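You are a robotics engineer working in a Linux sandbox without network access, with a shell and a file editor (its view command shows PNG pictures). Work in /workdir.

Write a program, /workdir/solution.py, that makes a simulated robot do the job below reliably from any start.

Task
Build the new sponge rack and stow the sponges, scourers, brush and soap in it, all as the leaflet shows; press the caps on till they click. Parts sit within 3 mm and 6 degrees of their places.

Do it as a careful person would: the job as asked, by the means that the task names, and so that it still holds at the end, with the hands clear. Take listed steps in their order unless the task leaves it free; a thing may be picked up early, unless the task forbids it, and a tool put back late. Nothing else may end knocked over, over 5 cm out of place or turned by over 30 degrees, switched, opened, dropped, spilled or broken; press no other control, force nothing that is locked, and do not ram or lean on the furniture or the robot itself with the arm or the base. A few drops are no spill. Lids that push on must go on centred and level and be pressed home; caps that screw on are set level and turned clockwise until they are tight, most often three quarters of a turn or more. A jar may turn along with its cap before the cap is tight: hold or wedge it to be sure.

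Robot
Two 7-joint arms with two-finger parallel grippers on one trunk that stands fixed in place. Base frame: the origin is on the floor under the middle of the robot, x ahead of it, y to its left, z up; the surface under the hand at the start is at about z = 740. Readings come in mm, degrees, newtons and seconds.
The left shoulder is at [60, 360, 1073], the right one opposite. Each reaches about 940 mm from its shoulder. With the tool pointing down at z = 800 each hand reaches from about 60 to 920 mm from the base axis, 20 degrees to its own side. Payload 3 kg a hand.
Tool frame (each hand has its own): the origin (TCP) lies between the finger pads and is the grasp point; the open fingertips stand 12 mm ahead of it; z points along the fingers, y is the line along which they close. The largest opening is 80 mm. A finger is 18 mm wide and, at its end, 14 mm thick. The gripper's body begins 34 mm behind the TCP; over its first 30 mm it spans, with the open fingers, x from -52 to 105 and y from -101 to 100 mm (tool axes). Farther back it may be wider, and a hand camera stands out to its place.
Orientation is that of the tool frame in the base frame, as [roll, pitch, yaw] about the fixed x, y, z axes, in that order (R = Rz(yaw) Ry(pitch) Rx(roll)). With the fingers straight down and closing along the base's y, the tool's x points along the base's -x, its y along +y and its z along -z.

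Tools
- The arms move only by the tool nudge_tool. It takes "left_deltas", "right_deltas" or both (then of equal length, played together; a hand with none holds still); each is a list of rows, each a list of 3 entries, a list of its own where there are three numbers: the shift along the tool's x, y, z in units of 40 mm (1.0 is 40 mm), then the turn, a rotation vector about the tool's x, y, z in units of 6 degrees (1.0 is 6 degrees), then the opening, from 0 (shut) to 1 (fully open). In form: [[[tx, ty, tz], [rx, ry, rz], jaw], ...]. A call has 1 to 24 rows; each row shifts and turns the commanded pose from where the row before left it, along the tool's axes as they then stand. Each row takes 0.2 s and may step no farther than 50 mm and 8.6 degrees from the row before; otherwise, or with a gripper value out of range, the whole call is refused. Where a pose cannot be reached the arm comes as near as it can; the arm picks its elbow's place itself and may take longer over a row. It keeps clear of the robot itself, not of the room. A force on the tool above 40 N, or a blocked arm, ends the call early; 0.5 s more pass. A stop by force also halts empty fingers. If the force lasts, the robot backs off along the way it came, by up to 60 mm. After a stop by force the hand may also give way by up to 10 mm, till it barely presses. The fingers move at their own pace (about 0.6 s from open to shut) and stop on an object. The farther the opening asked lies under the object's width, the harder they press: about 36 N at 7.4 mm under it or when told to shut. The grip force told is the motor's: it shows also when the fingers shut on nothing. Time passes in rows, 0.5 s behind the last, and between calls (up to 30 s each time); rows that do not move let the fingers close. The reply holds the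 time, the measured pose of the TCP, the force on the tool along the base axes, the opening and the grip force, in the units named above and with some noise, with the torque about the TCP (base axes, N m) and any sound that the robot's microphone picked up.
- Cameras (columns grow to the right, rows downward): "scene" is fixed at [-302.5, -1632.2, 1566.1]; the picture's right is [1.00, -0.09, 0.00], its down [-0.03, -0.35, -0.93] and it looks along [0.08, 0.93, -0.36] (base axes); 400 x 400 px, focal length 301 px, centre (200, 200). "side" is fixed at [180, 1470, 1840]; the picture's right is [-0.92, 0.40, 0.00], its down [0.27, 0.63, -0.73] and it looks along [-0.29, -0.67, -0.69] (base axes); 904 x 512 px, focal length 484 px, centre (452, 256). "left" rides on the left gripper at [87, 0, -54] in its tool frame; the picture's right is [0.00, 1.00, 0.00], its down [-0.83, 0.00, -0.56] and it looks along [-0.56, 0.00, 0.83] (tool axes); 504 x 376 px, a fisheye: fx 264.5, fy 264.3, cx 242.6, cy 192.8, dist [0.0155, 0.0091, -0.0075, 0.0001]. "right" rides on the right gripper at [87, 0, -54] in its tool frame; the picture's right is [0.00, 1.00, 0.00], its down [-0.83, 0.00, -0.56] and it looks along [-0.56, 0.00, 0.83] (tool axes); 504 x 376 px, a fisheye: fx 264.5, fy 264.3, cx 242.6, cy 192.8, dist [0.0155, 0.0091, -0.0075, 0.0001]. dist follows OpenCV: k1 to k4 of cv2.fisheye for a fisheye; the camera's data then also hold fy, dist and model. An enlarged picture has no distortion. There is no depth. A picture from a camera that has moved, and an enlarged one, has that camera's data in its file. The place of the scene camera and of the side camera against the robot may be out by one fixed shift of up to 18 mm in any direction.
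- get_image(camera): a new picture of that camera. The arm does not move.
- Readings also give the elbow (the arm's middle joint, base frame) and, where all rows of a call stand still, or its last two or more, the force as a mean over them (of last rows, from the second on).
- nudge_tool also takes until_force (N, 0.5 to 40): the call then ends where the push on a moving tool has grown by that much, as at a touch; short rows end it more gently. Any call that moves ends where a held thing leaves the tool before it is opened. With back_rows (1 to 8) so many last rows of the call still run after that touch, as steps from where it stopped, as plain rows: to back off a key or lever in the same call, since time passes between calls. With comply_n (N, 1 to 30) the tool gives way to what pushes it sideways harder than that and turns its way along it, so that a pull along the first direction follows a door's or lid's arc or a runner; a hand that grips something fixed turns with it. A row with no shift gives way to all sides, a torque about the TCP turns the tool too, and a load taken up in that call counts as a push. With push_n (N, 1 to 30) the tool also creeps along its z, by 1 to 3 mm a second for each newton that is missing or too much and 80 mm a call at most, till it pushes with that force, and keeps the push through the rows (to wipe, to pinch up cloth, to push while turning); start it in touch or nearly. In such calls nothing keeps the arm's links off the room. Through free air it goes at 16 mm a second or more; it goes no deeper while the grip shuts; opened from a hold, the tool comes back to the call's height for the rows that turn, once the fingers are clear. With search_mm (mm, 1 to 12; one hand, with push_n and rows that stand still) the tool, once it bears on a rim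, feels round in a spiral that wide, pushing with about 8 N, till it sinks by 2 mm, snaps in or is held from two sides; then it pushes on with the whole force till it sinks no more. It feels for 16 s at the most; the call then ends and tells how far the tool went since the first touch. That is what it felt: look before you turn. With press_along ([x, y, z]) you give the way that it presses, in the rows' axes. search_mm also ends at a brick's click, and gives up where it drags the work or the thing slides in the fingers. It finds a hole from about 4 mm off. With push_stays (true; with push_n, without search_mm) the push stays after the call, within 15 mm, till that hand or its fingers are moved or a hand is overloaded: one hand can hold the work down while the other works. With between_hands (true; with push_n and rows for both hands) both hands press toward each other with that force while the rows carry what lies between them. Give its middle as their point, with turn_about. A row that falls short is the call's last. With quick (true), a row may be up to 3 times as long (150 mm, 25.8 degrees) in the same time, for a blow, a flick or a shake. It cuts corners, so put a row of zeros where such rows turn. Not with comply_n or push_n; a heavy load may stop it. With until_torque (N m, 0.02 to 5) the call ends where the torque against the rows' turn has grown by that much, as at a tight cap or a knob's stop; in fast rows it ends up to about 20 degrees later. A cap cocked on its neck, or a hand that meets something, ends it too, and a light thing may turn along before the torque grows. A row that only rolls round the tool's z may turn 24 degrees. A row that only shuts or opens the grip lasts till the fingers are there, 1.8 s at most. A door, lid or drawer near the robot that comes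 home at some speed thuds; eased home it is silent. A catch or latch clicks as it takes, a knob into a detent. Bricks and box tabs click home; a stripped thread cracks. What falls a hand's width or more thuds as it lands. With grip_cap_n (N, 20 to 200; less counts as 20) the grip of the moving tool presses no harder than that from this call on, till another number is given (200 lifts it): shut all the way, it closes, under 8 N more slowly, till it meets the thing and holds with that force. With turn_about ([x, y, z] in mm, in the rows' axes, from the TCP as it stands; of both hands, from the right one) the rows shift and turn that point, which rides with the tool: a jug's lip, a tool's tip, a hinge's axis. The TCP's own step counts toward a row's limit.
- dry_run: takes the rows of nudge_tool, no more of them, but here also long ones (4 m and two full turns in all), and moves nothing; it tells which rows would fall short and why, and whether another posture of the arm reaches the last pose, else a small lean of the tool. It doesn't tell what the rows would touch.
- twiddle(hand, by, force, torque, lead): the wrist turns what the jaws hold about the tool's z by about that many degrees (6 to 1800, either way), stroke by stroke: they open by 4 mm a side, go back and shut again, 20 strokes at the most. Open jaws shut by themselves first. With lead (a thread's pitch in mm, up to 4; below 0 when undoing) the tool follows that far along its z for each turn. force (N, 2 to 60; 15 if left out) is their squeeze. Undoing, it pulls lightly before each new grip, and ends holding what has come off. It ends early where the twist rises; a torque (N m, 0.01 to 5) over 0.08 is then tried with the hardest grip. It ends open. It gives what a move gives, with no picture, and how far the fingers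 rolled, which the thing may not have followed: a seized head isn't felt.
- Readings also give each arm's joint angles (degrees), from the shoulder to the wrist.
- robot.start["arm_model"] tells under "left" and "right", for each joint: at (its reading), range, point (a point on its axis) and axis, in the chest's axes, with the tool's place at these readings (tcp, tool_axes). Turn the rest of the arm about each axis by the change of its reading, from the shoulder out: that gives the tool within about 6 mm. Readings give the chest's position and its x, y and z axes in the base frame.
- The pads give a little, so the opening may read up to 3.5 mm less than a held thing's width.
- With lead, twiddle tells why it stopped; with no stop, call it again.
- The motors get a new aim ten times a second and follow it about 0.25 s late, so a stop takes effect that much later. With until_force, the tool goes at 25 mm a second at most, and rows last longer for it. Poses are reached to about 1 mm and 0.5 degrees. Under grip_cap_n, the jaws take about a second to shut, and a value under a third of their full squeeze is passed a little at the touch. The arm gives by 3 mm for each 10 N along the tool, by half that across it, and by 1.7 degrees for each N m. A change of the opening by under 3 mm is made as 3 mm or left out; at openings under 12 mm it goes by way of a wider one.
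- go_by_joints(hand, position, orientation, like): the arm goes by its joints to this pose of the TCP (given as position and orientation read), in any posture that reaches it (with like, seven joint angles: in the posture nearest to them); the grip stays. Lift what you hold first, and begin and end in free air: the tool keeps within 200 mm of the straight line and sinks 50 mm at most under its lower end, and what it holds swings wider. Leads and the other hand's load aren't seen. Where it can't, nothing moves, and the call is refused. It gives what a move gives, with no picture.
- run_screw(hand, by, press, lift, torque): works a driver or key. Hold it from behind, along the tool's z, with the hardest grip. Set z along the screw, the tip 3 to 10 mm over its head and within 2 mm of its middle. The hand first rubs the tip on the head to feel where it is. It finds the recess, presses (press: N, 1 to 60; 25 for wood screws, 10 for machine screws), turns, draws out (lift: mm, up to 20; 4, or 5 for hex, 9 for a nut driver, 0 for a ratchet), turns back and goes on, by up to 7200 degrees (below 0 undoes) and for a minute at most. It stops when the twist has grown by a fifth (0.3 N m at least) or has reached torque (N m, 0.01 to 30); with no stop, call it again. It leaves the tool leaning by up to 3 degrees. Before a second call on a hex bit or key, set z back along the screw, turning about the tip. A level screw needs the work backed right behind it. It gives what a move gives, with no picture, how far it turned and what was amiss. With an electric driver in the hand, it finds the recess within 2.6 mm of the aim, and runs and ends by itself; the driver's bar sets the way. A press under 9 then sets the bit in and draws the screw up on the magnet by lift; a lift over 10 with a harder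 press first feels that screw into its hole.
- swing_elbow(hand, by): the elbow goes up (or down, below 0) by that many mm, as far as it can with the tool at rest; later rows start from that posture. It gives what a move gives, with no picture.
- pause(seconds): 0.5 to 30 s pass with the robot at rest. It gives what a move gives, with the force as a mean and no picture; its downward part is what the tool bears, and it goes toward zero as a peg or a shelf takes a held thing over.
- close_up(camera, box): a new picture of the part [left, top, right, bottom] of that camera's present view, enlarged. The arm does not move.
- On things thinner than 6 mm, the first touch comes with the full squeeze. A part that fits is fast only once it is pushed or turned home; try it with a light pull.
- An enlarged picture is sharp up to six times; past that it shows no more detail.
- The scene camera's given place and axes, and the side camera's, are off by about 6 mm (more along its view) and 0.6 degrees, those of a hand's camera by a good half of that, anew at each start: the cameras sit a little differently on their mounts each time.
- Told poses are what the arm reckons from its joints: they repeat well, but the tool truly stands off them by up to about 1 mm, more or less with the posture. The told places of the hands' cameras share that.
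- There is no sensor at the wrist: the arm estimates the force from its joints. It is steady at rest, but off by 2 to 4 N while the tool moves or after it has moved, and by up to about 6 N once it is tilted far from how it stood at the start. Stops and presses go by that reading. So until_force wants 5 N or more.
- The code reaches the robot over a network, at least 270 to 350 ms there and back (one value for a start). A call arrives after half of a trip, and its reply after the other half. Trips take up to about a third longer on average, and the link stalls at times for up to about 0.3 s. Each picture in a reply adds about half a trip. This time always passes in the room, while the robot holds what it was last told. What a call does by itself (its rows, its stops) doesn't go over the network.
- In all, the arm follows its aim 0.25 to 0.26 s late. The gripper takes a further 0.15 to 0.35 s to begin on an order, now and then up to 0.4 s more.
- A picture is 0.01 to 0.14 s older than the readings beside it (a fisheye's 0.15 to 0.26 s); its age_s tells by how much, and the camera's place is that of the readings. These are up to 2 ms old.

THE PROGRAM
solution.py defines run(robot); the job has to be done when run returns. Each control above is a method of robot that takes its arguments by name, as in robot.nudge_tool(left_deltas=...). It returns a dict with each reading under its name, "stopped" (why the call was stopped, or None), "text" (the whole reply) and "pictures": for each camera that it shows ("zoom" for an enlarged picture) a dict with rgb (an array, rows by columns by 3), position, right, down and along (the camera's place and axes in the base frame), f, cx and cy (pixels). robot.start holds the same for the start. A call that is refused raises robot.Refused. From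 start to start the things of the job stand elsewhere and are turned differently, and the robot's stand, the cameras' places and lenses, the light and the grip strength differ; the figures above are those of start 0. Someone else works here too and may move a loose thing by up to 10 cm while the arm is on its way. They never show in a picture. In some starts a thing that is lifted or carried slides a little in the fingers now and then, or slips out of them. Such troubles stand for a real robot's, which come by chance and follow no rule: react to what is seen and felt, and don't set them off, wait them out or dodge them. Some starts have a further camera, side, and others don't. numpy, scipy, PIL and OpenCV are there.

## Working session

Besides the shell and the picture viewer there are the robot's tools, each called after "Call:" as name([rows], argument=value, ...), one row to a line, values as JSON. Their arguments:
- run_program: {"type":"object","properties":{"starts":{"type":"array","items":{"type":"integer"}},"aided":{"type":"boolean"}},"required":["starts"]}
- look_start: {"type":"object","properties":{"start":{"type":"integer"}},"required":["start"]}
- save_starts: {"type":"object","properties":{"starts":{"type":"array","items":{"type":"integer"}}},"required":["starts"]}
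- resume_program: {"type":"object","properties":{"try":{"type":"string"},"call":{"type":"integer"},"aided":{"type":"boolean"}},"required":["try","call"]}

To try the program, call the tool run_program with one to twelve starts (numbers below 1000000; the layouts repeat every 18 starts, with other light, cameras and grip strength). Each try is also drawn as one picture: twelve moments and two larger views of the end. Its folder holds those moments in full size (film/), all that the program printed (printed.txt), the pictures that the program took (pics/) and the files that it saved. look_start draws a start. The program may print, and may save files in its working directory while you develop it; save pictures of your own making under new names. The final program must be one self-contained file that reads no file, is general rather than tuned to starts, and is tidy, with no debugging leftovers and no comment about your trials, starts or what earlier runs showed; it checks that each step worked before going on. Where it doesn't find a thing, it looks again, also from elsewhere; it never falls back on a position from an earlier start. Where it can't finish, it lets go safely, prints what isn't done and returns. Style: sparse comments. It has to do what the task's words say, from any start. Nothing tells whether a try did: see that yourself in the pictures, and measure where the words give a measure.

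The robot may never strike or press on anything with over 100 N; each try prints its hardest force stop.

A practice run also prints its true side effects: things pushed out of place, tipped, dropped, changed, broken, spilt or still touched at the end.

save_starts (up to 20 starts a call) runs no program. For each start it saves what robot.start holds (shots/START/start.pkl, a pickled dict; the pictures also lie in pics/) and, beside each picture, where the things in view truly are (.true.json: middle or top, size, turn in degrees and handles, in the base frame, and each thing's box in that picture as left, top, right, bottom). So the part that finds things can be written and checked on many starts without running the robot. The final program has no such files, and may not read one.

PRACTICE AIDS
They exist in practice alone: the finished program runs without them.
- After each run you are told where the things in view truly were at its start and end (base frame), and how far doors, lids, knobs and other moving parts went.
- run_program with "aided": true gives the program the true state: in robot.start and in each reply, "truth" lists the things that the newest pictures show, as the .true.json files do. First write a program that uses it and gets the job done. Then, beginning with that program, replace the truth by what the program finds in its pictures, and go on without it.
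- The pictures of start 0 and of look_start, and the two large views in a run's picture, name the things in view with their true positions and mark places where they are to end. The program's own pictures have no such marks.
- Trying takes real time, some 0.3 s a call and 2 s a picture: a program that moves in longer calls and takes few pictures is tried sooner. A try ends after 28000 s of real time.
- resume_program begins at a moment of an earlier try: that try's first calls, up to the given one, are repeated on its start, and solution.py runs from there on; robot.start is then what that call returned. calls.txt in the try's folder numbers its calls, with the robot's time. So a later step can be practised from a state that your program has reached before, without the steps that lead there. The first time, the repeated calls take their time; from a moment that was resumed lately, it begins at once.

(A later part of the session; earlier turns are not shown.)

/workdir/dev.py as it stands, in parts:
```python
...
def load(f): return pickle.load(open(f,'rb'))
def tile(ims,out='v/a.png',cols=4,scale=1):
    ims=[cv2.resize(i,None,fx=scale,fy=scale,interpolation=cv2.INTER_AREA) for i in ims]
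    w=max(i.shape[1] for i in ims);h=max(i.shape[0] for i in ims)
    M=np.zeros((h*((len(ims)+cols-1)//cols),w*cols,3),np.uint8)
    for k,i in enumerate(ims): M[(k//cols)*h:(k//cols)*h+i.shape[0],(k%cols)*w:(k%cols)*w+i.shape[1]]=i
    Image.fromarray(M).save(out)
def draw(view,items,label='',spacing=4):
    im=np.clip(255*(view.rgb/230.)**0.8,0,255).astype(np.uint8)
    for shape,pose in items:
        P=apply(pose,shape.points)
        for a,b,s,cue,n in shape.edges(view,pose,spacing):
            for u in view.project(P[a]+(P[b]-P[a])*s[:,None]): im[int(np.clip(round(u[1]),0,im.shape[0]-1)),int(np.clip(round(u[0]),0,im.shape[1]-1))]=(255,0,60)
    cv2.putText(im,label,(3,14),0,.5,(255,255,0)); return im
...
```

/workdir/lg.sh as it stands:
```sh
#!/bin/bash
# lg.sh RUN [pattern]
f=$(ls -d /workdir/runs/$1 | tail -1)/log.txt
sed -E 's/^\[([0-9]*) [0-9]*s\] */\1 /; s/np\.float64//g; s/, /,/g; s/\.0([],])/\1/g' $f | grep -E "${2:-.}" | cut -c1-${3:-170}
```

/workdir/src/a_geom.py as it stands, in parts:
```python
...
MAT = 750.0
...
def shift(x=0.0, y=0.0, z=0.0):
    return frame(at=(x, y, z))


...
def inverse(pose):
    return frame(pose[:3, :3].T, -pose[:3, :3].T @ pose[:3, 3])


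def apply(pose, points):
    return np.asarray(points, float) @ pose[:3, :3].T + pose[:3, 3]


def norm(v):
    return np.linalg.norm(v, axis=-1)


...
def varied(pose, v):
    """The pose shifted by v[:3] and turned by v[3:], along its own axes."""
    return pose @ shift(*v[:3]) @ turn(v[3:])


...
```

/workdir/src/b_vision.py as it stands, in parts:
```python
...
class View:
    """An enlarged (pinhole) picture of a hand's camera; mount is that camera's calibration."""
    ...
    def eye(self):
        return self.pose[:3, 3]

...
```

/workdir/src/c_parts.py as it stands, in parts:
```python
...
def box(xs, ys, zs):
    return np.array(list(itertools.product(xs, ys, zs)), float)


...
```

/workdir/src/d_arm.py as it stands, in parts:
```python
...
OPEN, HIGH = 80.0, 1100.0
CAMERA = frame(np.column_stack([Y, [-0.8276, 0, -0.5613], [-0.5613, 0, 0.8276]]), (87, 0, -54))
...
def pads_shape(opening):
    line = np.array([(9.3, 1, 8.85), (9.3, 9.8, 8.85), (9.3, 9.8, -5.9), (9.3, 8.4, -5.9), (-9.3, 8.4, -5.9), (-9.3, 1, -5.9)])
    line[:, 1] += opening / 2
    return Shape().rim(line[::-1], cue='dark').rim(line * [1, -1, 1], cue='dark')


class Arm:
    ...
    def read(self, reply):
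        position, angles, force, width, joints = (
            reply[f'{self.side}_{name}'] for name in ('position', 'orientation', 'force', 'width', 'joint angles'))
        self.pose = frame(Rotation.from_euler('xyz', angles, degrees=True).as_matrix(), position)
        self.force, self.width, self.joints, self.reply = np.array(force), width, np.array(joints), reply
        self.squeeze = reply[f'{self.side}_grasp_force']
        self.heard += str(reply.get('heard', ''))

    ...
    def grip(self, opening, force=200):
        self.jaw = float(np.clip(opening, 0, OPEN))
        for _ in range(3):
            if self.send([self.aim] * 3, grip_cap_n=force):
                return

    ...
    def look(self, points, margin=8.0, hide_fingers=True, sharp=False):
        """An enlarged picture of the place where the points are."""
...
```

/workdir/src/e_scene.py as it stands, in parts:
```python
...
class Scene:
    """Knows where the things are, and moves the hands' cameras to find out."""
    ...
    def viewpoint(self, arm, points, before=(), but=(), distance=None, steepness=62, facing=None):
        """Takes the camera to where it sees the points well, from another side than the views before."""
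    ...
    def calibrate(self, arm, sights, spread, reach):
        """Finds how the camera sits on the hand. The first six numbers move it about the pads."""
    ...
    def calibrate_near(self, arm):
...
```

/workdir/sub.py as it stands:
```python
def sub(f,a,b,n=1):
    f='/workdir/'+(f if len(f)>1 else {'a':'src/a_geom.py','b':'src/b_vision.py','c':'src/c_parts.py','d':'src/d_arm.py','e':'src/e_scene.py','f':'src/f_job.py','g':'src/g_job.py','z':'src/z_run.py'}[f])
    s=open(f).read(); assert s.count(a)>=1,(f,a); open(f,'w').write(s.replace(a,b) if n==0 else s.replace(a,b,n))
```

```bash
cd /workdir && for s in 15 17 8 13 14 22 23 24; do echo == $s; ./lg.sh 022_start$s ' cal |cand (base|leaflet)' 150; done; ./lg.sh 022_start15 'refine base' 150 | head; grep -E '^23[0-9] ' runs/022_start15/joints.txt
```

```text
== 15
6 cal left [0.2,0.5,-6.8,-0,0,0.1] 0.79
12 cal right [-3.5,-0.4,-2.4,-0,-0,0] 0.24
79 cand base [[577.9,160.5,738.9,-92.9,0],[576.1,121.8,738.7,-92.9,0],[581,198.6,739.6,-92.9,0]] 12s
79 cand leaflet [[697,139.3,735.1,-89.5,0],[698.1,38.7,734.6,-89.6,0],[695.7,239.4,735.5,-89.4,0]] 7s
90 cal right [0,0,0,-0.2,-0.3,-0.1,0.9,1.7,-8,0,0,-0.2] 0.58
101 cal left [0,0,0,0.1,-0.1,0,-1.6,0.4,5.8,0,0,0.2] 0.46
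== 17
6 cal left [-1.2,-4.1,-5,-0,0,0] 0.81
12 cal right [0.2,2.1,-3.3,-0,-0,-0] 0.75
79 cand base [[527.1,106,740.2,-91.6,0],[526.3,70,738.4,-91.5,0],[518.1,-158.5,739.1,-92.2,0]] 12s
79 cand leaflet [[651.2,111.8,741,-85.7,0],[658.4,11.7,741.2,-85.7,0],[644.1,211.6,741.7,-85.5,0]] 8s
89 cal right [0,0,0,-0.1,-0.3,-0.2,-0.2,-0.7,-1.1,0,0,-0.1] 0.57
100 cal left [0,0,0,0.2,0.3,0,-0.1,0.8,0.6,0,0,0.1] 0.57
== 8
7 cal left [1.4,3.9,-1.8,-0,0,0] 0.80
13 cal right [0.3,-1,-3.9,-0,-0,0] 0.77
80 cand base [[524.4,200,738.8,-89.9,0],[524.4,163.6,737.4,-90,0],[524.5,233.9,737,-90,0]] 12s
80 cand leaflet [[647.7,250,739.5,-88.3,0],[650,149.6,740.2,-88.3,0],[644.8,350,739.9,-88.3,0]] 8s
91 cal right [0,0,0,0.3,-0.3,-0,0.8,0.7,-0.7,0,0,-0.1] 0.53
103 cal left [0,0,0,-0.1,0.3,-0,-1.6,-0.4,0,0,0,0.1] 0.54
== 13
6 cal left [1.9,-2.7,-9.7,-0,-0,-0.1] 0.74
12 cal right [1.3,2.9,-3.2,-0,-0,-0] 0.74
79 cand base [[627.8,115.4,739.3,-89.1,0],[439.3,110.8,740.3,-91.7,0],[626.5,151.7,739.5,-89.2,0]] 12s
79 cand leaflet [[746.2,134.7,739,-91,0],[742.1,56.7,742,-91.1,0],[744.6,198.9,742.3,-91.1,0]] 7s
89 cal right [0,0,0,-0.2,-0.5,-0.2,2.5,2.1,-0.6,0,0,0.2] 0.57
101 cal left [0,0,0,-0.3,-0.1,-0.2,-0.1,0.4,-0.3,0,0,-0] 0.54
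== 14
7 cal left [-1.3,0.7,0.6,-0,-0,0] 0.81
13 cal right [0.5,-0.8,-8.1,-0,0,0] 0.77
81 cand base [[581,149.7,738.1,-88.6,0],[580.2,187.6,737.7,-88.6,0],[582,116.9,737.2,-88.6,0]] 12s
81 cand leaflet [[699.3,227.4,739.7,-89.3,0],[700.8,127,739.9,-89.3,0],[700.8,26.8,739.5,-90.1,0]] 7s
92 cal right [0,0,0,0.2,0,-0.1,0.5,-1.9,0.2,0,0,-0] 0.56
104 cal left [0,0,0,0.3,-0,0,-0.5,-0.3,-0.4,0,0,0] 0.58
== 22
6 cal left [-0.6,-2,5.1,0,0.1,0.1] 0.79
12 cal right [-1.8,2.6,-2.5,-0,-0,-0] 0.76
79 cand base [[573,90.1,739.7,-88.8,0],[574,53.5,739.1,-88.7,0],[572.6,126.4,739.1,-88.7,0]] 12s
79 cand leaflet [[689.6,107.8,740.6,-90,0],[689.3,7.7,740.6,-90,0],[690.2,208.1,741.1,-89.7,0]] 8s
91 cal right [0,0,0,-0.1,-0.2,-0.1,0.5,-0.7,-0.6,0,0,-0.2] 0.54
102 cal left [0,0,0,0.1,0.3,0.1,-1.1,0.5,-0.3,0,0,0.4] 0.57
== 23
6 cal left [-1.7,0.1,1.3,-0,-0,-0.1] 0.81
12 cal right [-0.2,0.3,-4.9,-0,-0,-0] 0.80
79 cand base [[557.7,147.7,739.5,-91.2,0],[558.7,184.2,738.5,-91.2,0],[557.1,111.9,738.5,-91.2,0]] 12s
79 cand leaflet [[696.2,150.8,740.1,-90.1,0],[695.6,50.4,740.6,-90.1,0],[696,250.7,740.5,-90.1,0]] 8s
89 cal right [0,0,0,0.2,-0.5,-0.2,0.8,0.2,-0.4,0,0,-0] 0.57
100 cal left [0,0,0,-0.1,0.1,-0,0.1,0.2,0.3,0,0,0] 0.56
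== 24
6 cal left [0.3,0.1,-4.6,-0,0,0] 0.79
12 cal right [3.1,1.1,-3.1,-0,-0,-0] 0.78
79 cand base [[520.7,110.5,739.1,-88.6,0],[521.6,73.4,737.7,-88.7,0],[520,146.1,737.8,-88.7,0]] 11s
79 cand leaflet [[648.8,123.9,739.8,-91.4,0],[646,23.9,740.3,-91.4,0],[650.8,223.8,740.4,-91.3,0]] 9s
89 cal right [0,0,0,0,-0.5,-0,1.2,1.3,-0.3,0,0,-0.2] 0.56
100 cal left [0,0,0,-0.1,0.1,0.1,-0.8,0.1,-0.2,0,0,0.1] 0.55
211 refine base [580.5,161.3,738.7,-93,0] 0.56 [0.3,0.2,2] f27
251 refine base [580.2,161.6,738.7,-92.9,0] 0.54 [-0.2,0.3,0] f42
294 refine base [579.3,159.5,730.2,-93.1,0] 0.54 [-0.9,-2.2,-8.5] f57
319 refine base [579.5,159.5,730.3,-93.2,0] 0.54 [0.1,0,0.1] f68
341 refine base [579.3,160.8,739.2,-92.9,0] 0.49 [-0.2,1.4,8.8] f79
381 refine base [580.6,161.6,738.6,-92.9,0] 0.52 [1.3,0.7,-0.6] f94
424 refine base [579.5,159.5,730.3,-93.1,0] 0.54 [-1.1,-2.1,-8.3] f109
451 refine base [579.6,159.7,730.3,-93.2,0] 0.55 [0,0.2,0.1] f120
472 refine base [579,161,739.3,-92.9,0] 0.57 [-0.5,1.4,9] f131
231 nudge_tool left [619.4, 114.2, 792.5] [-179.8, -0.1, 87.2] [3.2, 37.9, 20.4, 111.7, -22.4, 34.4, -54.4] [0.9, 0.7, 0.8] 2.4 18.8
232 nudge_tool left [619.9, 114.6, 769.7] [-179.9, -0.1, 87.2] [4.2, 40.8, 19.1, 110.8, -23.6, 32.4, -53.6] [1.8, 2.0, 2.9] 2.4 19.0
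233 nudge_tool left [619.8, 114.3, 769.6] [-179.8, -0.1, 87.2] [4.2, 40.8, 19.2, 110.7, -23.5, 32.5, -53.7] [1.8, 0.7, 0.4] 2.4 19.3
234 nudge_tool left [618.5, 114.8, 797.4] [-179.8, -0.1, 86.8] [2.8, 37.2, 20.8, 112.2, -22.2, 34.7, -55.0] [0.2, 0.3, -0.4] 2.4 19.0
236 nudge_tool left [620.2, 114.4, 792.4] [179.7, 0.0, 86.7] [3.2, 37.9, 20.3, 112.0, -22.8, 33.7, -54.6] [0.2, 0.5, 0.9] 2.4 19.0
237 nudge_tool left [620.3, 113.9, 769.6] [179.6, 0.0, 86.8] [4.3, 40.7, 18.9, 111.0, -24.0, 31.7, -53.7] [0.7, 0.1, 2.2] 2.4 18.8
238 nudge_tool left [620.4, 113.8, 769.6] [179.7, 0.0, 86.7] [4.3, 40.8, 19.0, 110.9, -24.0, 31.8, -53.7] [0.6, -0.2, -0.9] 2.4 19.0
239 nudge_tool left [620.3, 114.5, 797.3] [-179.9, 0.0, 87.3] [3.0, 37.4, 20.7, 111.8, -22.1, 34.8, -54.6] [1.6, 2.5, -1.5] 2.4 19.1
```

View /workdir/runs/022_start15/film.png

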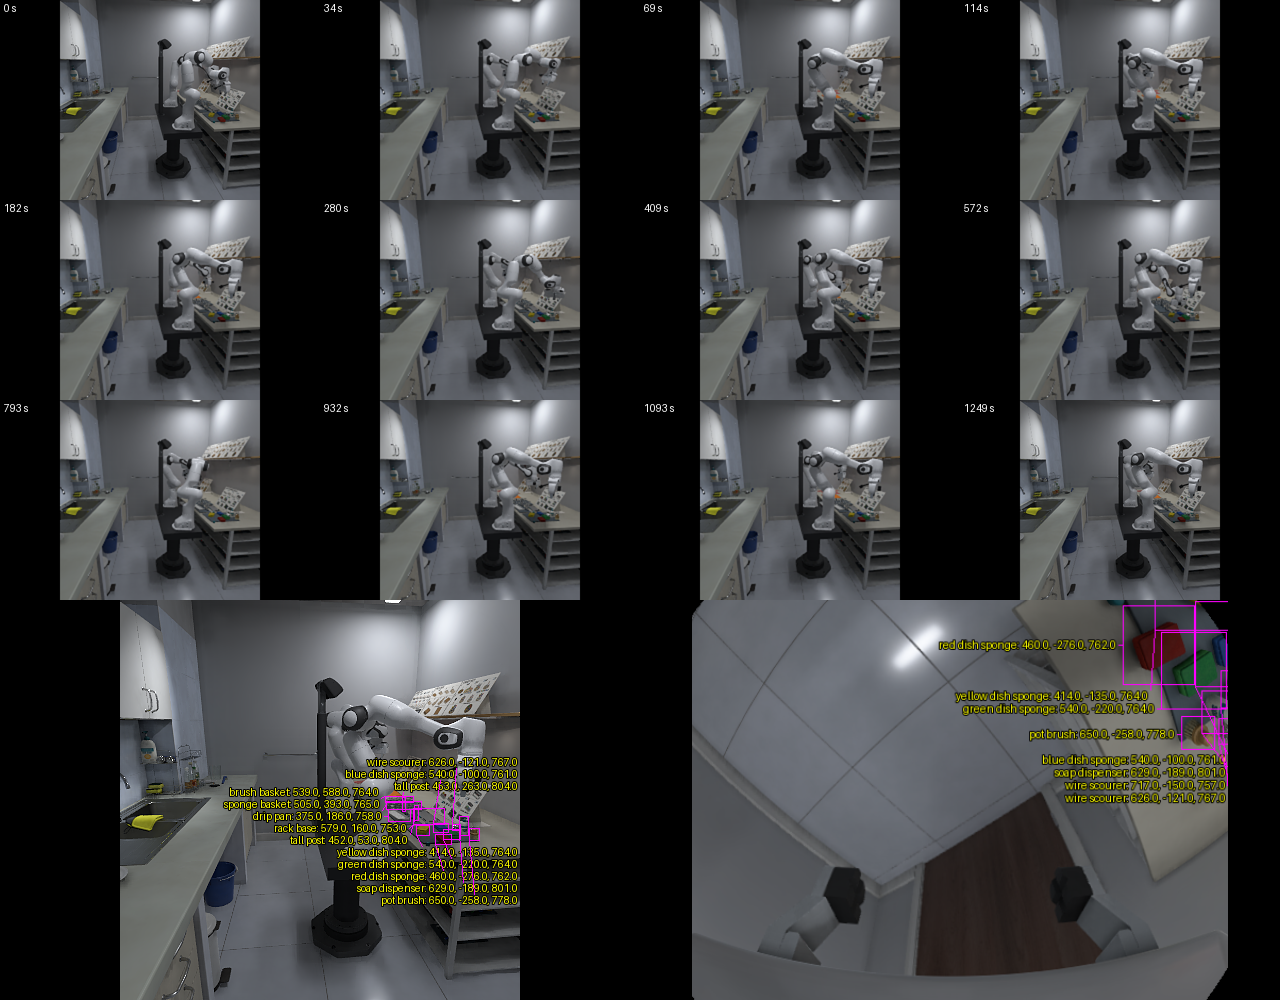

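```bash
cd /workdir && cat src/b_vision.py; ls runs/022_start15/pics | head -20; head -14 runs/022_start15/calls.txt | cut -c1-150
```

```text
# ---------------------------------------------------------------- pictures and edge fitting

def contrast(a, b, floor=-1.0):
    return np.maximum((a - b) / (a + b + 20), floor)


CUES = {
    'dark': lambda r, g, b: -0.4 * np.log(r + g + b + 60),
    'light': lambda r, g, b: 0.6 * np.log(r + g + b + 60),
    'edge': lambda r, g, b: 0.5 * np.log(np.dstack([r, g, b]) + 20),
    'red': lambda r, g, b: contrast(r, np.maximum(g, b), 0.17),
    'green': lambda r, g, b: contrast(g, np.maximum(r, b), 0.08),
    'blue': lambda r, g, b: contrast(b, np.maximum(r, g), 0.11),
    'yellow': lambda r, g, b: contrast(np.minimum(r, g), b, 0.2),
    'teal': lambda r, g, b: contrast(np.minimum(g, b), r, 0.11),
    'wood': lambda r, g, b: contrast(r, b, 0.13),
}


class View:
    """An enlarged (pinhole) picture of a hand's camera; mount is that camera's calibration."""

    def __init__(self, picture, mount, distance):
        self.rgb = picture['rgb']
        self.f = picture['f']
        self.centre = np.array([picture['cx'], picture['cy']]) - 0.5
        axes = Rotation.from_matrix(np.column_stack([picture[k] for k in ('right', 'down', 'along')]))
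        self.told = frame(axes.as_matrix(), picture['position'])
        self.mount = mount
        self.detail = self.f / distance
        self.cues = {}
        self.free = np.ones(self.rgb.shape[:2], np.uint8)

    @property
    def pose(self):
        return self.told @ self.mount

    @property
    def eye(self):
        return self.pose[:3, 3]

    def project(self, points):
        local = apply(inverse(self.pose), points)
        return local[..., :2] / np.maximum(local[..., 2:], 1.0) * self.f + self.centre

    def on_plane(self, pixels, z):
        pixels = np.asarray(pixels, float)
        rays = np.concatenate([(pixels - self.centre) / self.f, np.ones_like(pixels[..., :1])], -1)
        rays = rays @ self.pose[:3, :3].T
        return self.eye + rays * (z - self.eye[2]) / np.minimum(rays[..., 2:], -1e-3)

    def scale(self, points):
        """Pixels to the millimetre."""
        return self.f / np.maximum((points - self.eye) @ self.pose[:3, 2], 20)

    def sharpen(self, parts):
        """Doubles the detail with enlarged parts of the same view."""
        self.rgb = cv2.resize(self.rgb, None, fx=2, fy=2)
        self.free = cv2.resize(self.free, None, fx=2, fy=2)
        self.f, self.centre, self.detail = 2 * self.f, 2 * self.centre + 0.5, 2 * self.detail
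        total, weights = 8 * np.float32(self.rgb), np.full((*self.free.shape, 1), 8.0)
        for part in parts:
            corners = box((0, part.rgb.shape[1] - 1), (0, part.rgb.shape[0] - 1), (0,))[:, :2]
            rays = np.column_stack([(corners - part.centre) / part.f, np.ones(4)]) * 500
            warp = cv2.getPerspectiveTransform(np.float32(corners), np.float32(self.project(apply(part.pose, rays))))
            inner = ndimage.distance_transform_cdt(np.pad(part.free[1:-1, 1:-1], 1)).astype(np.float32)
            rgb, weight = (cv2.warpPerspective(image, warp, self.free.shape[::-1]) for image in (part.rgb, inner))
            gain = self.rgb[weight > 1].mean(0) / (rgb[weight > 1].mean(0) + 1e-3)
            total += rgb * gain * weight[..., None]
            weights += weight[..., None]
        self.rgb = np.uint8(np.clip(total / weights + 0.5, 0, 255))

    def hide(self, corners):
        """Leaves out what a convex body covers."""
        hull = cv2.convexHull(np.clip(self.project(corners), -9000, 9000).astype(np.int32))
        cv2.fillConvexPoly(self.free, hull, 0)

    def without(self, bodies):
        other = copy.copy(self)
        other.free = self.free.copy()
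        for corners in bodies:
            other.hide(corners)
        return other

    def cropped(self, points, margin):
        """The part of the picture round the points."""
        pixels, size, other = self.project(points), np.array(self.free.shape[::-1]), copy.copy(self)
        low = np.clip(pixels.min(0) - margin * self.detail, 0, size - 16).astype(int)
        high = np.clip(pixels.max(0) + margin * self.detail, low + 16, size).astype(int)
        window = slice(low[1], high[1]), slice(low[0], high[0])
        other.rgb, other.free, other.centre, other.cues = self.rgb[window], self.free[window].copy(), self.centre - low, {}
        return other

    def shows(self, pixels):
        return sample(self.free, pixels, cv2.INTER_NEAREST) > 0

    def cue(self, name, pixels, blur=0.0):
        """The named cue's values at the pixels."""
        if name not in self.cues:
            rgb = self.rgb.astype(np.float32)
            if name in TEXTURES:
                image = TEXTURES[name](np.log(rgb.sum(2) + 60), self.detail)
            else:
                image = CUES[name](*cv2.GaussianBlur(rgb, (0, 0), 0.7 + 0.08 * self.detail).transpose(2, 0, 1))
            self.cues[name] = np.int16(image * 4000)
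        image = cv2.GaussianBlur(self.cues[name], (0, 0), blur) if blur else self.cues[name]
        return sample(image, pixels, border=cv2.BORDER_REPLICATE) / np.float32(4000)


def grain(light, scale):
    """Fine texture that runs every way, as on wire wool."""
    fine = cv2.GaussianBlur(light, (0, 0), 0.4 + 0.15 * scale)
    gx, gy = (cv2.Scharr(fine, cv2.CV_32F, *d) / 32 for d in ((1, 0), (0, 1)))
    xx, yy, xy = (cv2.GaussianBlur(m, (0, 0), 1 + 0.7 * scale) for m in (gx * gx, gy * gy, gx * gy))
    return np.minimum(np.sqrt(np.maximum((xx + yy) / 2 - np.hypot((xx - yy) / 2, xy), 0)) * (3 + 2 * scale), 0.8)


def mesh(light, scale):
    """Texture that fills an area, as a basket's wires do."""
    fine = cv2.GaussianBlur(light, (0, 0), 0.5 + 0.2 * scale) - cv2.GaussianBlur(light, (0, 0), 0.5 + 2 * scale)
    energy = cv2.resize(cv2.GaussianBlur(fine ** 2, (0, 0), 3 * scale), None, fx=0.5 / scale, fy=0.5 / scale)
    wide, narrow = (cv2.getStructuringElement(cv2.MORPH_ELLIPSE, (n, n)) for n in (19, 13))
    return cv2.resize(0.2 * np.log(4e-4 + cv2.dilate(cv2.erode(energy, wide), narrow)), light.shape[::-1])


TEXTURES = {'grain': grain, 'mesh': mesh}


def sample(image, pixels, how=cv2.INTER_LINEAR, border=cv2.BORDER_CONSTANT):
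    spots = np.asarray(pixels, np.float32).reshape(-1, 2)
    padded = np.zeros((len(spots) // 1024 + 1, 1024, 2), np.float32)
    padded.reshape(-1, 2)[:len(spots)] = spots
    values = cv2.remap(image, padded, None, how, borderMode=border)
    return values.reshape(-1, *image.shape[2:])[:len(spots)].reshape(np.shape(pixels)[:-1] + image.shape[2:])


class Shape:
    """What of a thing makes edges: convex bodies, wires, and rims that show from the side they face."""

    def __init__(self):
        self.points = np.zeros((0, 3))
        self.parts = []

    def add(self, kind, points, cue='edge', facing=None):
        self.parts.append((len(self.points) + np.arange(len(points)), kind, cue, facing))
        self.points = np.vstack([self.points, points])
        return self

    def body(self, points, cue='edge'):
        return self.add('body', points, cue)

    def rim(self, points, facing=None, cue='edge'):
        return self.add('rim', points, cue, facing)

    def wire(self, a, b, radius, cue='light'):
        ends = np.vstack([ring(radius, z, 8) for z in (0, norm(np.subtract(b, a)))])
        return self.add('wire', apply(shift(*a) @ swing(Z, np.subtract(b, a)), ends), cue)

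    def only(self, parts):
        other = Shape()
        for ids, *rest in self.parts[parts]:
            other.add(rest[0], self.points[ids], *rest[1:])
        return other

    def squeezed(self, axis, factor):
        other = copy.copy(self)
        other.points = self.points - np.outer(self.points @ axis, axis) * (1 - factor)
        return other

    def cloud(self, step=4.0):
        """Points all over the thing."""
        spots = []
        for ids, kind, _, _ in self.parts:
            corners = self.points[ids]
            if kind == 'rim':
                faces = np.stack([corners[:-1], corners[1:], corners[1:]], 1)
            else:
                faces = corners[ConvexHull(corners, qhull_options='QJ').simplices]
            for face in faces:
                t = np.linspace(0, 1, int(norm(face - np.roll(face, 1, 0)).max() / step * 1.5) + 2)
                u, v = (k.ravel() for k in np.meshgrid(t, t))
                spots.append((np.column_stack([u, v, 1 - u - v]) @ face)[u + v <= 1.001])
        spots = np.vstack(spots)
        spots = spots[np.argsort(-norm(spots - spots.mean(0)))]
        return spots[np.unique(np.floor(spots / step), axis=0, return_index=True)[1]]

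    def edges(self, view, pose, spacing, masked=True):
        """Spots on the visible edges, as (vertex, vertex, share), their cues and their outward normals."""
        pixels = view.project(apply(pose, self.points))
        eye = apply(inverse(pose), view.eye)
        hulls = {k: ids[cv2.convexHull(np.float32(pixels[ids]), clockwise=True, returnPoints=False)[:, 0]]
                 for k, (ids, kind, _, _) in enumerate(self.parts) if kind != 'rim'}
        bodies = {k: norm(self.points[ids].mean(0) - eye) for k, (ids, kind, _, _) in enumerate(self.parts) if kind == 'body'}
        found = []
        for k, (ids, kind, cue, facing) in enumerate(self.parts):
            if cue is None or (facing is not None and unit(eye - self.points[ids[0]]) @ facing < 0.15):
                continue
            line = ids if kind == 'rim' else np.append(hulls[k], hulls[k][0])
            steps = np.diff(pixels[line], axis=0)
            length = np.append(0, np.cumsum(norm(steps) + 1e-9))
            at = np.arange(spacing / 2, length[-1], max(spacing, length[-1] / 600))
            i = np.searchsorted(length, at) - 1
            share = (at - length[i]) / (length[i + 1] - length[i])
            spots = pixels[line[i]] + steps[i] * share[:, None]
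            keep = view.shows(spots) if masked else np.ones(len(spots), bool)
            for other, distance in bodies.items() if kind == 'body' else ():
                if other != k and (distance < bodies[k] or self.parts[other][2] == cue):
                    keep &= ~inside(pixels[hulls[other]], spots)
            if keep.any():
                found.append((line[i][keep], line[i + 1][keep], share[keep], cue, outward(steps[i])[keep]))
        return found


def outward(steps):
    return unit(steps)[:, ::-1] * [-1, 1]


def inside(hull, spots):
    sides = outward(np.roll(hull, -1, 0) - hull)
    return (spots @ sides.T - (sides * hull).sum(1)).max(1, initial=-1e9) < 1.5


class Match:
    """For spots on a shape's edges, the picture's edge within reach (mm)."""

    def __init__(self, shape, pose, view, reach, spacing=7):
        self.shape, self.view = shape, view
        found = shape.edges(view, pose, spacing) or [(np.zeros(0, int), np.zeros(0, int), np.zeros(0), 'dark', np.zeros((0, 2)))]
        self.a, self.b, self.share, self.normals = (np.concatenate([part[k] for part in found]) for k in (0, 1, 2, 4))
        cues = np.concatenate([[part[3]] * len(part[0]) for part in found])
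        points = self.points(pose)
        spots, self.scale = view.project(points), view.scale(points)
        spans = reach * self.scale[:, None] + 2
        offsets = np.arange(-int(spans.max(initial=2)) - 1, int(spans.max(initial=2)) + 2.0)
        strength = np.zeros((len(spots), len(offsets)))
        for cue in set(cues):
            strength[cues == cue] = self.strength(cue, spots[cues == cue], self.normals[cues == cue], offsets)
        middle = strength[:, 1:-1]
        peaks = middle * (middle >= strength[:, :-2]) * (middle > strength[:, 2:]) * (abs(offsets[1:-1]) <= spans)
        rows, k = np.arange(len(spots)), (np.sqrt(peaks) * np.exp(-(offsets[1:-1] / spans) ** 2)).argmax(1)
        low, top, high = (strength[rows, k + d] for d in range(3))
        offset = offsets[k + 1] + np.clip((high - low) / (4 * top - 2 * low - 2 * high + 1e-9), -0.5, 0.5)
        self.targets = spots + self.normals * offset[:, None]
        self.weights = np.clip(peaks[rows, k] / 0.035 - 0.15, 0, 1)

    def points(self, pose):
        a, b = self.shape.points[self.a], self.shape.points[self.b]
        return apply(pose, a + (b - a) * (self.share[:, None]))

    def strength(self, cue, spots, normals, offsets):
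        along = normals[:, ::-1] * [1, -1]
        grid = spots[:, None] + normals[:, None] * np.arange(offsets[0] - 1, offsets[-1] + 2)[:, None]
        profile = sum(self.view.cue(cue, grid + along[:, None] * k) for k in (-3, -1.5, 0, 1.5, 3)) / 5
        fall = profile[:, :-2] - profile[:, 2:]
        return (norm(fall) / 1.7 if cue == 'edge' else np.maximum(fall, 0)) * self.view.shows(grid[:, 1:-1])

    def misfits(self, pose):
        return ((self.view.project(self.points(pose)) - self.targets) * self.normals).sum(1) / self.scale


def adjust(sights, spread, reach, finest, rounds=6):
    """Finds the numbers that draw shapes onto the pictures' edges; spread says how large each is likely to be.

    A sight is (shape, view, the shape's pose as a function of the numbers, the view's own likely offset).
    Gives the numbers and the share of the edges that agree, all sides of a shape counting alike.
    """
    free, count = np.flatnonzero(spread), np.count_nonzero(spread)
    prior = np.diag(1 / np.concatenate([np.array(spread)[free], *[(slack, slack, 0.15) for *_, slack in sights]]) ** 2)
    v, own = np.zeros(len(spread)), np.zeros((len(sights), 3))
    for near in np.geomspace(reach, finest, rounds):
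        misfits, slopes, weights, votes = [], [], [], []
        for k, (shape, view, place, _) in enumerate(sights):
            offset = shift(*view.pose[:3, :2] @ own[k, :2])
            match = Match(shape, offset @ place(v), view, near)
            misfit = match.misfits(offset @ place(v))
            slope = np.zeros((len(misfit), len(prior)))
            for column, step in enumerate(np.eye(len(v))[free]):
                slope[:, column] = (match.misfits(offset @ place(v + 0.01 * step)) - misfit) / 0.01
            slope[:, count + 3 * k:count + 3 * k + 3] = np.column_stack([match.normals, np.ones(len(misfit))])
            misfits.append(misfit + own[k, 2])
            slopes.append(slope)
            weights.append(match.weights)
            votes.append(evenly(match.normals))
        r, jacobian, weight, vote = map(np.concatenate, (misfits, slopes, weights, votes))
        step = np.zeros(len(prior))
        for _ in range(6):
            weighted = jacobian.T * weight / (1 + (2 * (r + jacobian @ step) / near) ** 2) ** 1.5 / (0.4 + near) ** 2
            step = -np.linalg.solve(weighted @ jacobian + prior, weighted @ r + prior @ np.append(v[free], own))
        v[free] += step[:count]
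        own += step[count:].reshape(-1, 3)
    return v, (weight * (abs(r + jacobian @ step) < finest)) @ vote / max(vote.sum(), 2.5)


def evenly(normals):
    """Weights by which a long straight edge counts for little more than a short one."""
    ways = np.round(heading(normals.T) / 45).astype(int) % 8
    return 1 / (np.bincount(ways, minlength=8)[ways] + 4)


def fit(shape, pose, views, centre, spread, reach=4.0, finest=0.5, slack=0.5):
    """Moves the pose, about the frame centre, onto the edges. Gives it and the share of its edges that agree."""
    def place(v):
        return varied(centre, v) @ inverse(centre) @ pose

    v, share = adjust([(shape, view, place, slack) for view in views], spread, reach, finest)
    return place(v), share


# ---------------------------------------------------------------- searching the worktop

CELL = 2.0
WORKTOP = np.array([[220.0, -560.0], [900.0, 900.0]])


def grid(region, z, cell=CELL):
    x, y = np.meshgrid(*(np.arange(a, b, cell) for a, b in np.transpose(region)), indexing='ij')
    return np.dstack([x, y, np.full_like(x, z)])


def edge_maps(view, cue, pixels):
    """For 16 headings, where an edge that faces that way stands out in a plan of the picture."""
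    plan = view.cue(cue, pixels, 0.3 * CELL * view.detail).reshape(*pixels.shape[:2], -1)
    gx, gy = np.gradient(plan, axis=(0, 1))
    seen = view.shows(pixels)
    maps = np.empty((16, *seen.shape), np.float32)
    for k, t in enumerate(np.arange(16, dtype=np.float32) * np.pi / 8):
        fall, across = -gx * np.cos(t) - gy * np.sin(t), norm(gx * np.sin(t) - gy * np.cos(t))
        fall = (norm(fall) if cue == 'edge' else fall[..., 0]) - across
        strength = np.clip(fall / (0.08 if cue == 'edge' else 0.05), 0, 1).astype(np.float32) * seen
        strength = cv2.GaussianBlur(cv2.dilate(strength, np.ones((3, 3))), (0, 0), 0.8)
        maps[k] = strength - 0.7 * cv2.blur(strength, (21, 21))
    return maps


def scan(shape, lies, views, region, count):
    """The poses in the region, among the given lies, that the views' edges speak for most, with their scores."""
    cells = grid(region, 0)
    size = np.array(cells.shape[:2])
    scores = np.zeros((len(lies), *size), np.float32)
    heights = np.array([apply(lie, shape.points)[:, 2] for lie in lies])
    levels = np.round((heights.min(1) + heights.max(1)) / 4) * 2
    pad = int(max(norm(apply(lie, shape.points)[:, :2]).max() for lie in lies) / CELL + 0.4 * np.ptp(heights) / CELL) + 8
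    for view, level in itertools.product(views, np.unique(levels)):
        seen = view.shows(view.project(cells + level * Z))
        if not seen.any():
            continue
        low, high = np.argwhere(seen).min(0), np.argwhere(seen).max(0) + 1
        pixels = view.project(grid(region[0] + CELL * np.array([low - pad, high + pad - 0.5]), level))
        maps = {cue: edge_maps(view, cue, pixels) for _, _, cue, _ in shape.parts if cue}
        lively = np.max([m.max(0) for cue, m in maps.items() if cue != 'edge' or len(maps) == 1], 0) > 0.5
        lively = cv2.blur(np.float32(lively), (pad, pad))[pad:-pad, pad:-pad] * pad > 1
        chosen = np.flatnonzero(levels == level)
        scores[chosen] -= 0.15 * seen
        tile = int(np.clip(14 * (view.eye[2] - level) / (np.ptp(heights[chosen[0]]) + 1), 40, 200) / CELL)
        for corner in itertools.product(*map(range, low, high, (tile, tile))):
            (i, j), (m, n) = corner - low, np.minimum(tile, high - corner)
            if not lively[i:i + m, j:j + n].any():
                continue
            middle = cells[corner[0] + m // 2, corner[1] + n // 2]
            for k in chosen:
                marks = template(shape, shift(*middle) @ lies[k], view, level, middle, pad)
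                scores[k, corner[0]:corner[0] + m, corner[1]:corner[1] + n] += sum(
                    weight * maps[cue][way, i + di:i + di + m, j + dj:j + dj + n] for weight, cue, way, di, dj in marks)
        if level == levels.max():
            view.cues.clear()
    best = scores.max(0)
    found, apart = [], max(7, pad // 5)
    while len(found) < count and best.max() > 0.08:
        i, j = np.unravel_index(best.argmax(), size)
        found.append((shift(*cells[i, j]) @ lies[scores[:, i, j].argmax()], best[i, j]))
        best[max(i - apart, 0):i + apart + 1, max(j - apart, 0):j + apart + 1] = 0
    return found


def template(shape, pose, view, level, origin, pad):
    """The shape's edges in a plan at that level, as (weight, cue, heading, cell, cell)."""
    pixels = view.project(apply(pose, shape.points))
    found = shape.edges(view, pose, np.ptp(pixels, axis=0).sum() / 24 + 1, masked=False)
    if not found:
        return []
    a, b, share, normals = (np.concatenate([part[k] for part in found]) for k in (0, 1, 2, 4))
    spots = pixels[a] + (pixels[b] - pixels[a]) * share[:, None]
    at = view.on_plane(spots, level)
    out = view.on_plane(spots + normals, level) - at
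    along = unit(view.on_plane(spots + normals[:, ::-1] * [1, -1], level) - at)
    out -= along * (out * along).sum(1, keepdims=True)
    places = np.clip(np.round((at - origin)[:, :2] / CELL).astype(int) + pad, 0, 2 * pad)
    weights = evenly(normals)
    cues = [part[3] for part in found for _ in part[0]]
    return list(zip((weights / weights.sum()).tolist(), cues, np.round(heading(out.T) / 22.5).astype(int) % 16, *places.T))


000_left.json
000_left.png
000_right.json
000_right.png
000_scene.json
000_scene.png
000_side.json
000_side.png
005_zoom.json
005_zoom.png
008_zoom.json
008_zoom.png
014_zoom.json
014_zoom.png
016_zoom.json
016_zoom.png
019_zoom.json
019_zoom.png
020_zoom.json
020_zoom.png
1 5.3 s nudge_tool
2 8.0 s nudge_tool
3 10.2 s nudge_tool
4 10.6 s close_up
5 12.8 s nudge_tool
6 13.1 s close_up
7 16.9 s nudge_tool
8 20.8 s nudge_tool
9 22.8 s nudge_tool
10 23.2 s close_up
11 25.6 s nudge_tool
12 25.9 s close_up
13 28.2 s nudge_tool
14 28.5 s close_up
```

```bash
cd /workdir && cat runs/022_start15/pics/005_zoom.json | cut -c1-600; cat > t22.py <<'EOF'
exec(open('dev.py').read())
import re,types
def views_of(run):
    fs=sorted(glob.glob(f'{run}/pics/*_zoom.json'))[:4]
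    calls=[int(l.split()[0]) for l in open(run+'/calls.txt') if 'close_up' in l][:4]
    W={int(l.split()[0]):float(l.split()[-2]) for l in open(run+'/joints.txt')}
    out=[]
    for f,c in zip(fs,calls):
        d=json.load(open(f)); d=d.get('camera',d); d['rgb']=np.array(Image.open(f[:-4]+'png').convert('RGB')); out.append((d,W[c-1]))
    return out[:2],out[2:]
def sights_of(pair,mount):
    S=[]
    for d,w in pair:
        v=View(d,mount,100); tool=v.told@inverse(CAMERA); sh=pads_shape(w)
        v.detail=v.f/max(apply(inverse(v.told),apply(tool,sh.points))[:,2].mean(),60)
        S.append((sh,v,lambda x,tool=tool:tool,0.08))
    return S
if __name__=='__main__':
  ims=[]
  for run in sorted(glob.glob('runs/022_start15')):
    for pair in views_of(run):
        arm=types.SimpleNamespace(mount=np.eye(4)); S=sights_of(pair,arm.mount)
        v,share=Scene.calibrate(None,arm,S,[4,4,6,.3,.3,.3],6.0); print(run,v.round(1),share)
        ims+=[draw(s[1],[(s[0],s[2](0))]) for s in S]
  tile(ims,cols=2)
EOF
python t22.py
```

```text
{"position": [502.9, 399.8, 1209.2], "right": [0.0032, 1.0, -0.0005], "down": [0.9251, -0.0029, 0.3798], "along": [0.3798, -0.0017, -0.9251], "f": 519.9, "cx": 252.2, "cy": 1.5, "age_s": 0.213}
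runs/022_start15 [ 0.2  0.5 -6.8 -0.   0.   0.1] 0.7913114068614961
runs/022_start15 [-3.5 -0.4 -2.4 -0.  -0.   0. ] 0.24107232238501008
```

View /workdir/v/a.png

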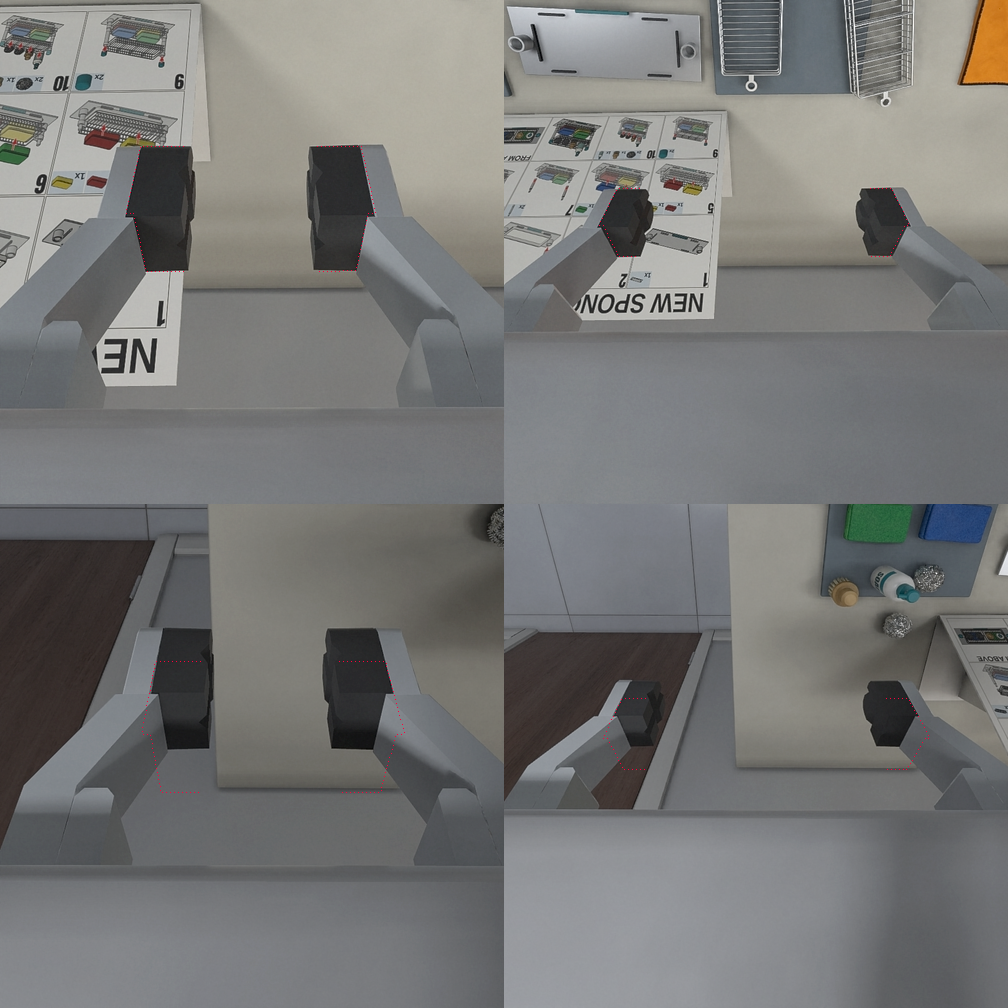

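```bash
cd /workdir && cat > /tmp/e.py <<'EOF'
from sub import sub
sub('e','''    def calibrate_near(self, arm):
        self.viewpoint(arm, box((470, 570), arm.sign * 400 + np.array([-50, 50]), (MAT,)), distance=460, steepness=90, facing=0)
        sights = []
        for opening in 24, OPEN:
            arm.grip(opening)
            shape = pads_shape(arm.width)
            view = arm.look(apply(arm.pose, shape.points), 14, hide_fingers=False)
            sights.append((shape, view, lambda v, tool=view.told @ inverse(CAMERA): tool, 0.08))
        return self.calibrate(arm, sights, [4, 4, 6, 0.3, 0.3, 0.3], 6.0)[1]
''','''    def calibrate_near(self, arm):
        """By the hand's own pads; against another background if they do not stand out."""
        found = []
        for x, y in (520, 400), (420, 250), (600, 150):
            self.viewpoint(arm, box((-50, 50), (-50, 50), (0,)) + [x, arm.sign * y, MAT], distance=460, steepness=90, facing=0)
            sights, arm.mount[:] = [], np.eye(4)
            for opening in 24, OPEN:
                arm.grip(opening)
                shape = pads_shape(arm.width)
                view = arm.look(apply(arm.pose, shape.points), 18, hide_fingers=False)
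                sights.append((shape, view, lambda v, tool=view.told @ inverse(CAMERA): tool, 0.08))
            for guess in box((0, -6, 6), (0, -7, 7), (0, -9, 9)):
                arm.mount[:] = shift(*guess)
                share = self.calibrate(arm, sights, [4, 4, 6, 0.3, 0.3, 0.3], 6.0)[1]
                found.append((share - 0.002 * norm(guess), arm.mount.copy()))
            share, arm.mount[:] = max(found, key=lambda option: option[0])
            if share > 0.55:
                return
''')
sub('e','''        v, share = self.calibrate(arm, sights, [0, 0, 0, 0.6, 0.6, 0.2, 6, 6, 1, 0, 0, 1.5], 6.0)
        self.base.pose = varied(base, v[6:])
        return share
''','''        v, _ = self.calibrate(arm, sights, [0, 0, 0, 0.6, 0.6, 0.2, 6, 6, 1, 0, 0, 1.5], 6.0)
        self.base.pose = varied(base, v[6:])
''')
EOF
python /tmp/e.py; cat > t23.py <<'EOF'
exec(open('t22.py').read().split("if __name__")[0])
for run in sorted(glob.glob('runs/01[79]*')+glob.glob('runs/02[12]*')):
    if not os.path.exists(run+'/joints.txt'): continue
    for pair in views_of(run):
        arm=types.SimpleNamespace(mount=np.eye(4)); S=sights_of(pair,arm.mount); F=[]; t=time.time()
        for g in box((0,-6,6),(0,-7,7),(0,-9,9)):
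            arm.mount[:]=shift(*g); sh=Scene.calibrate(None,arm,S,[4,4,6,.3,.3,.3],6.0)[1]; F.append((sh-.002*norm(g),arm.mount.copy()))
        b=max(F,key=lambda o:o[0]); ok=[f for f in F if f[0]>b[0]-.1]
        print(run[5:],'%.2f %.2f'%(F[0][0],b[0]),F[0][1][:3,3].round(1),b[1][:3,3].round(1),len(ok),np.ptp([f[1][:3,3] for f in ok],axis=0).round(1),'%.0fs'%(time.time()-t))
EOF
python t23.py
```

```text
Traceback (most recent call last):
  File "/workdir/t23.py", line 7, in <module>
    arm.mount[:]=shift(*g); sh=Scene.calibrate(None,arm,S,[4,4,6,.3,.3,.3],6.0)[1]; F.append((sh-.002*norm(g),arm.mount.copy()))
                               ~~~~~~~~~~~~~~~^^^^^^^^^^^^^^^^^^^^^^^^^^^^^^^^^
  File "/workdir/src/e_scene.py", line 140, in calibrate
    v, share = adjust([(shape, view, as_seen(view, pose), slack) for shape, view, pose, slack in sights],
               ~~~~~~^^^^^^^^^^^^^^^^^^^^^^^^^^^^^^^^^^^^^^^^^^^^^^^^^^^^^^^^^^^^^^^^^^^^^^^^^^^^^^^^^^^^
  File "/workdir/src/b_vision.py", line 284, in adjust
    r, jacobian, weight, vote = map(np.concatenate, (misfits, slopes, weights, votes))
    ^^^^^^^^^^^^^^^^^^^^^^^^^
ValueError: need at least one array to concatenate
```

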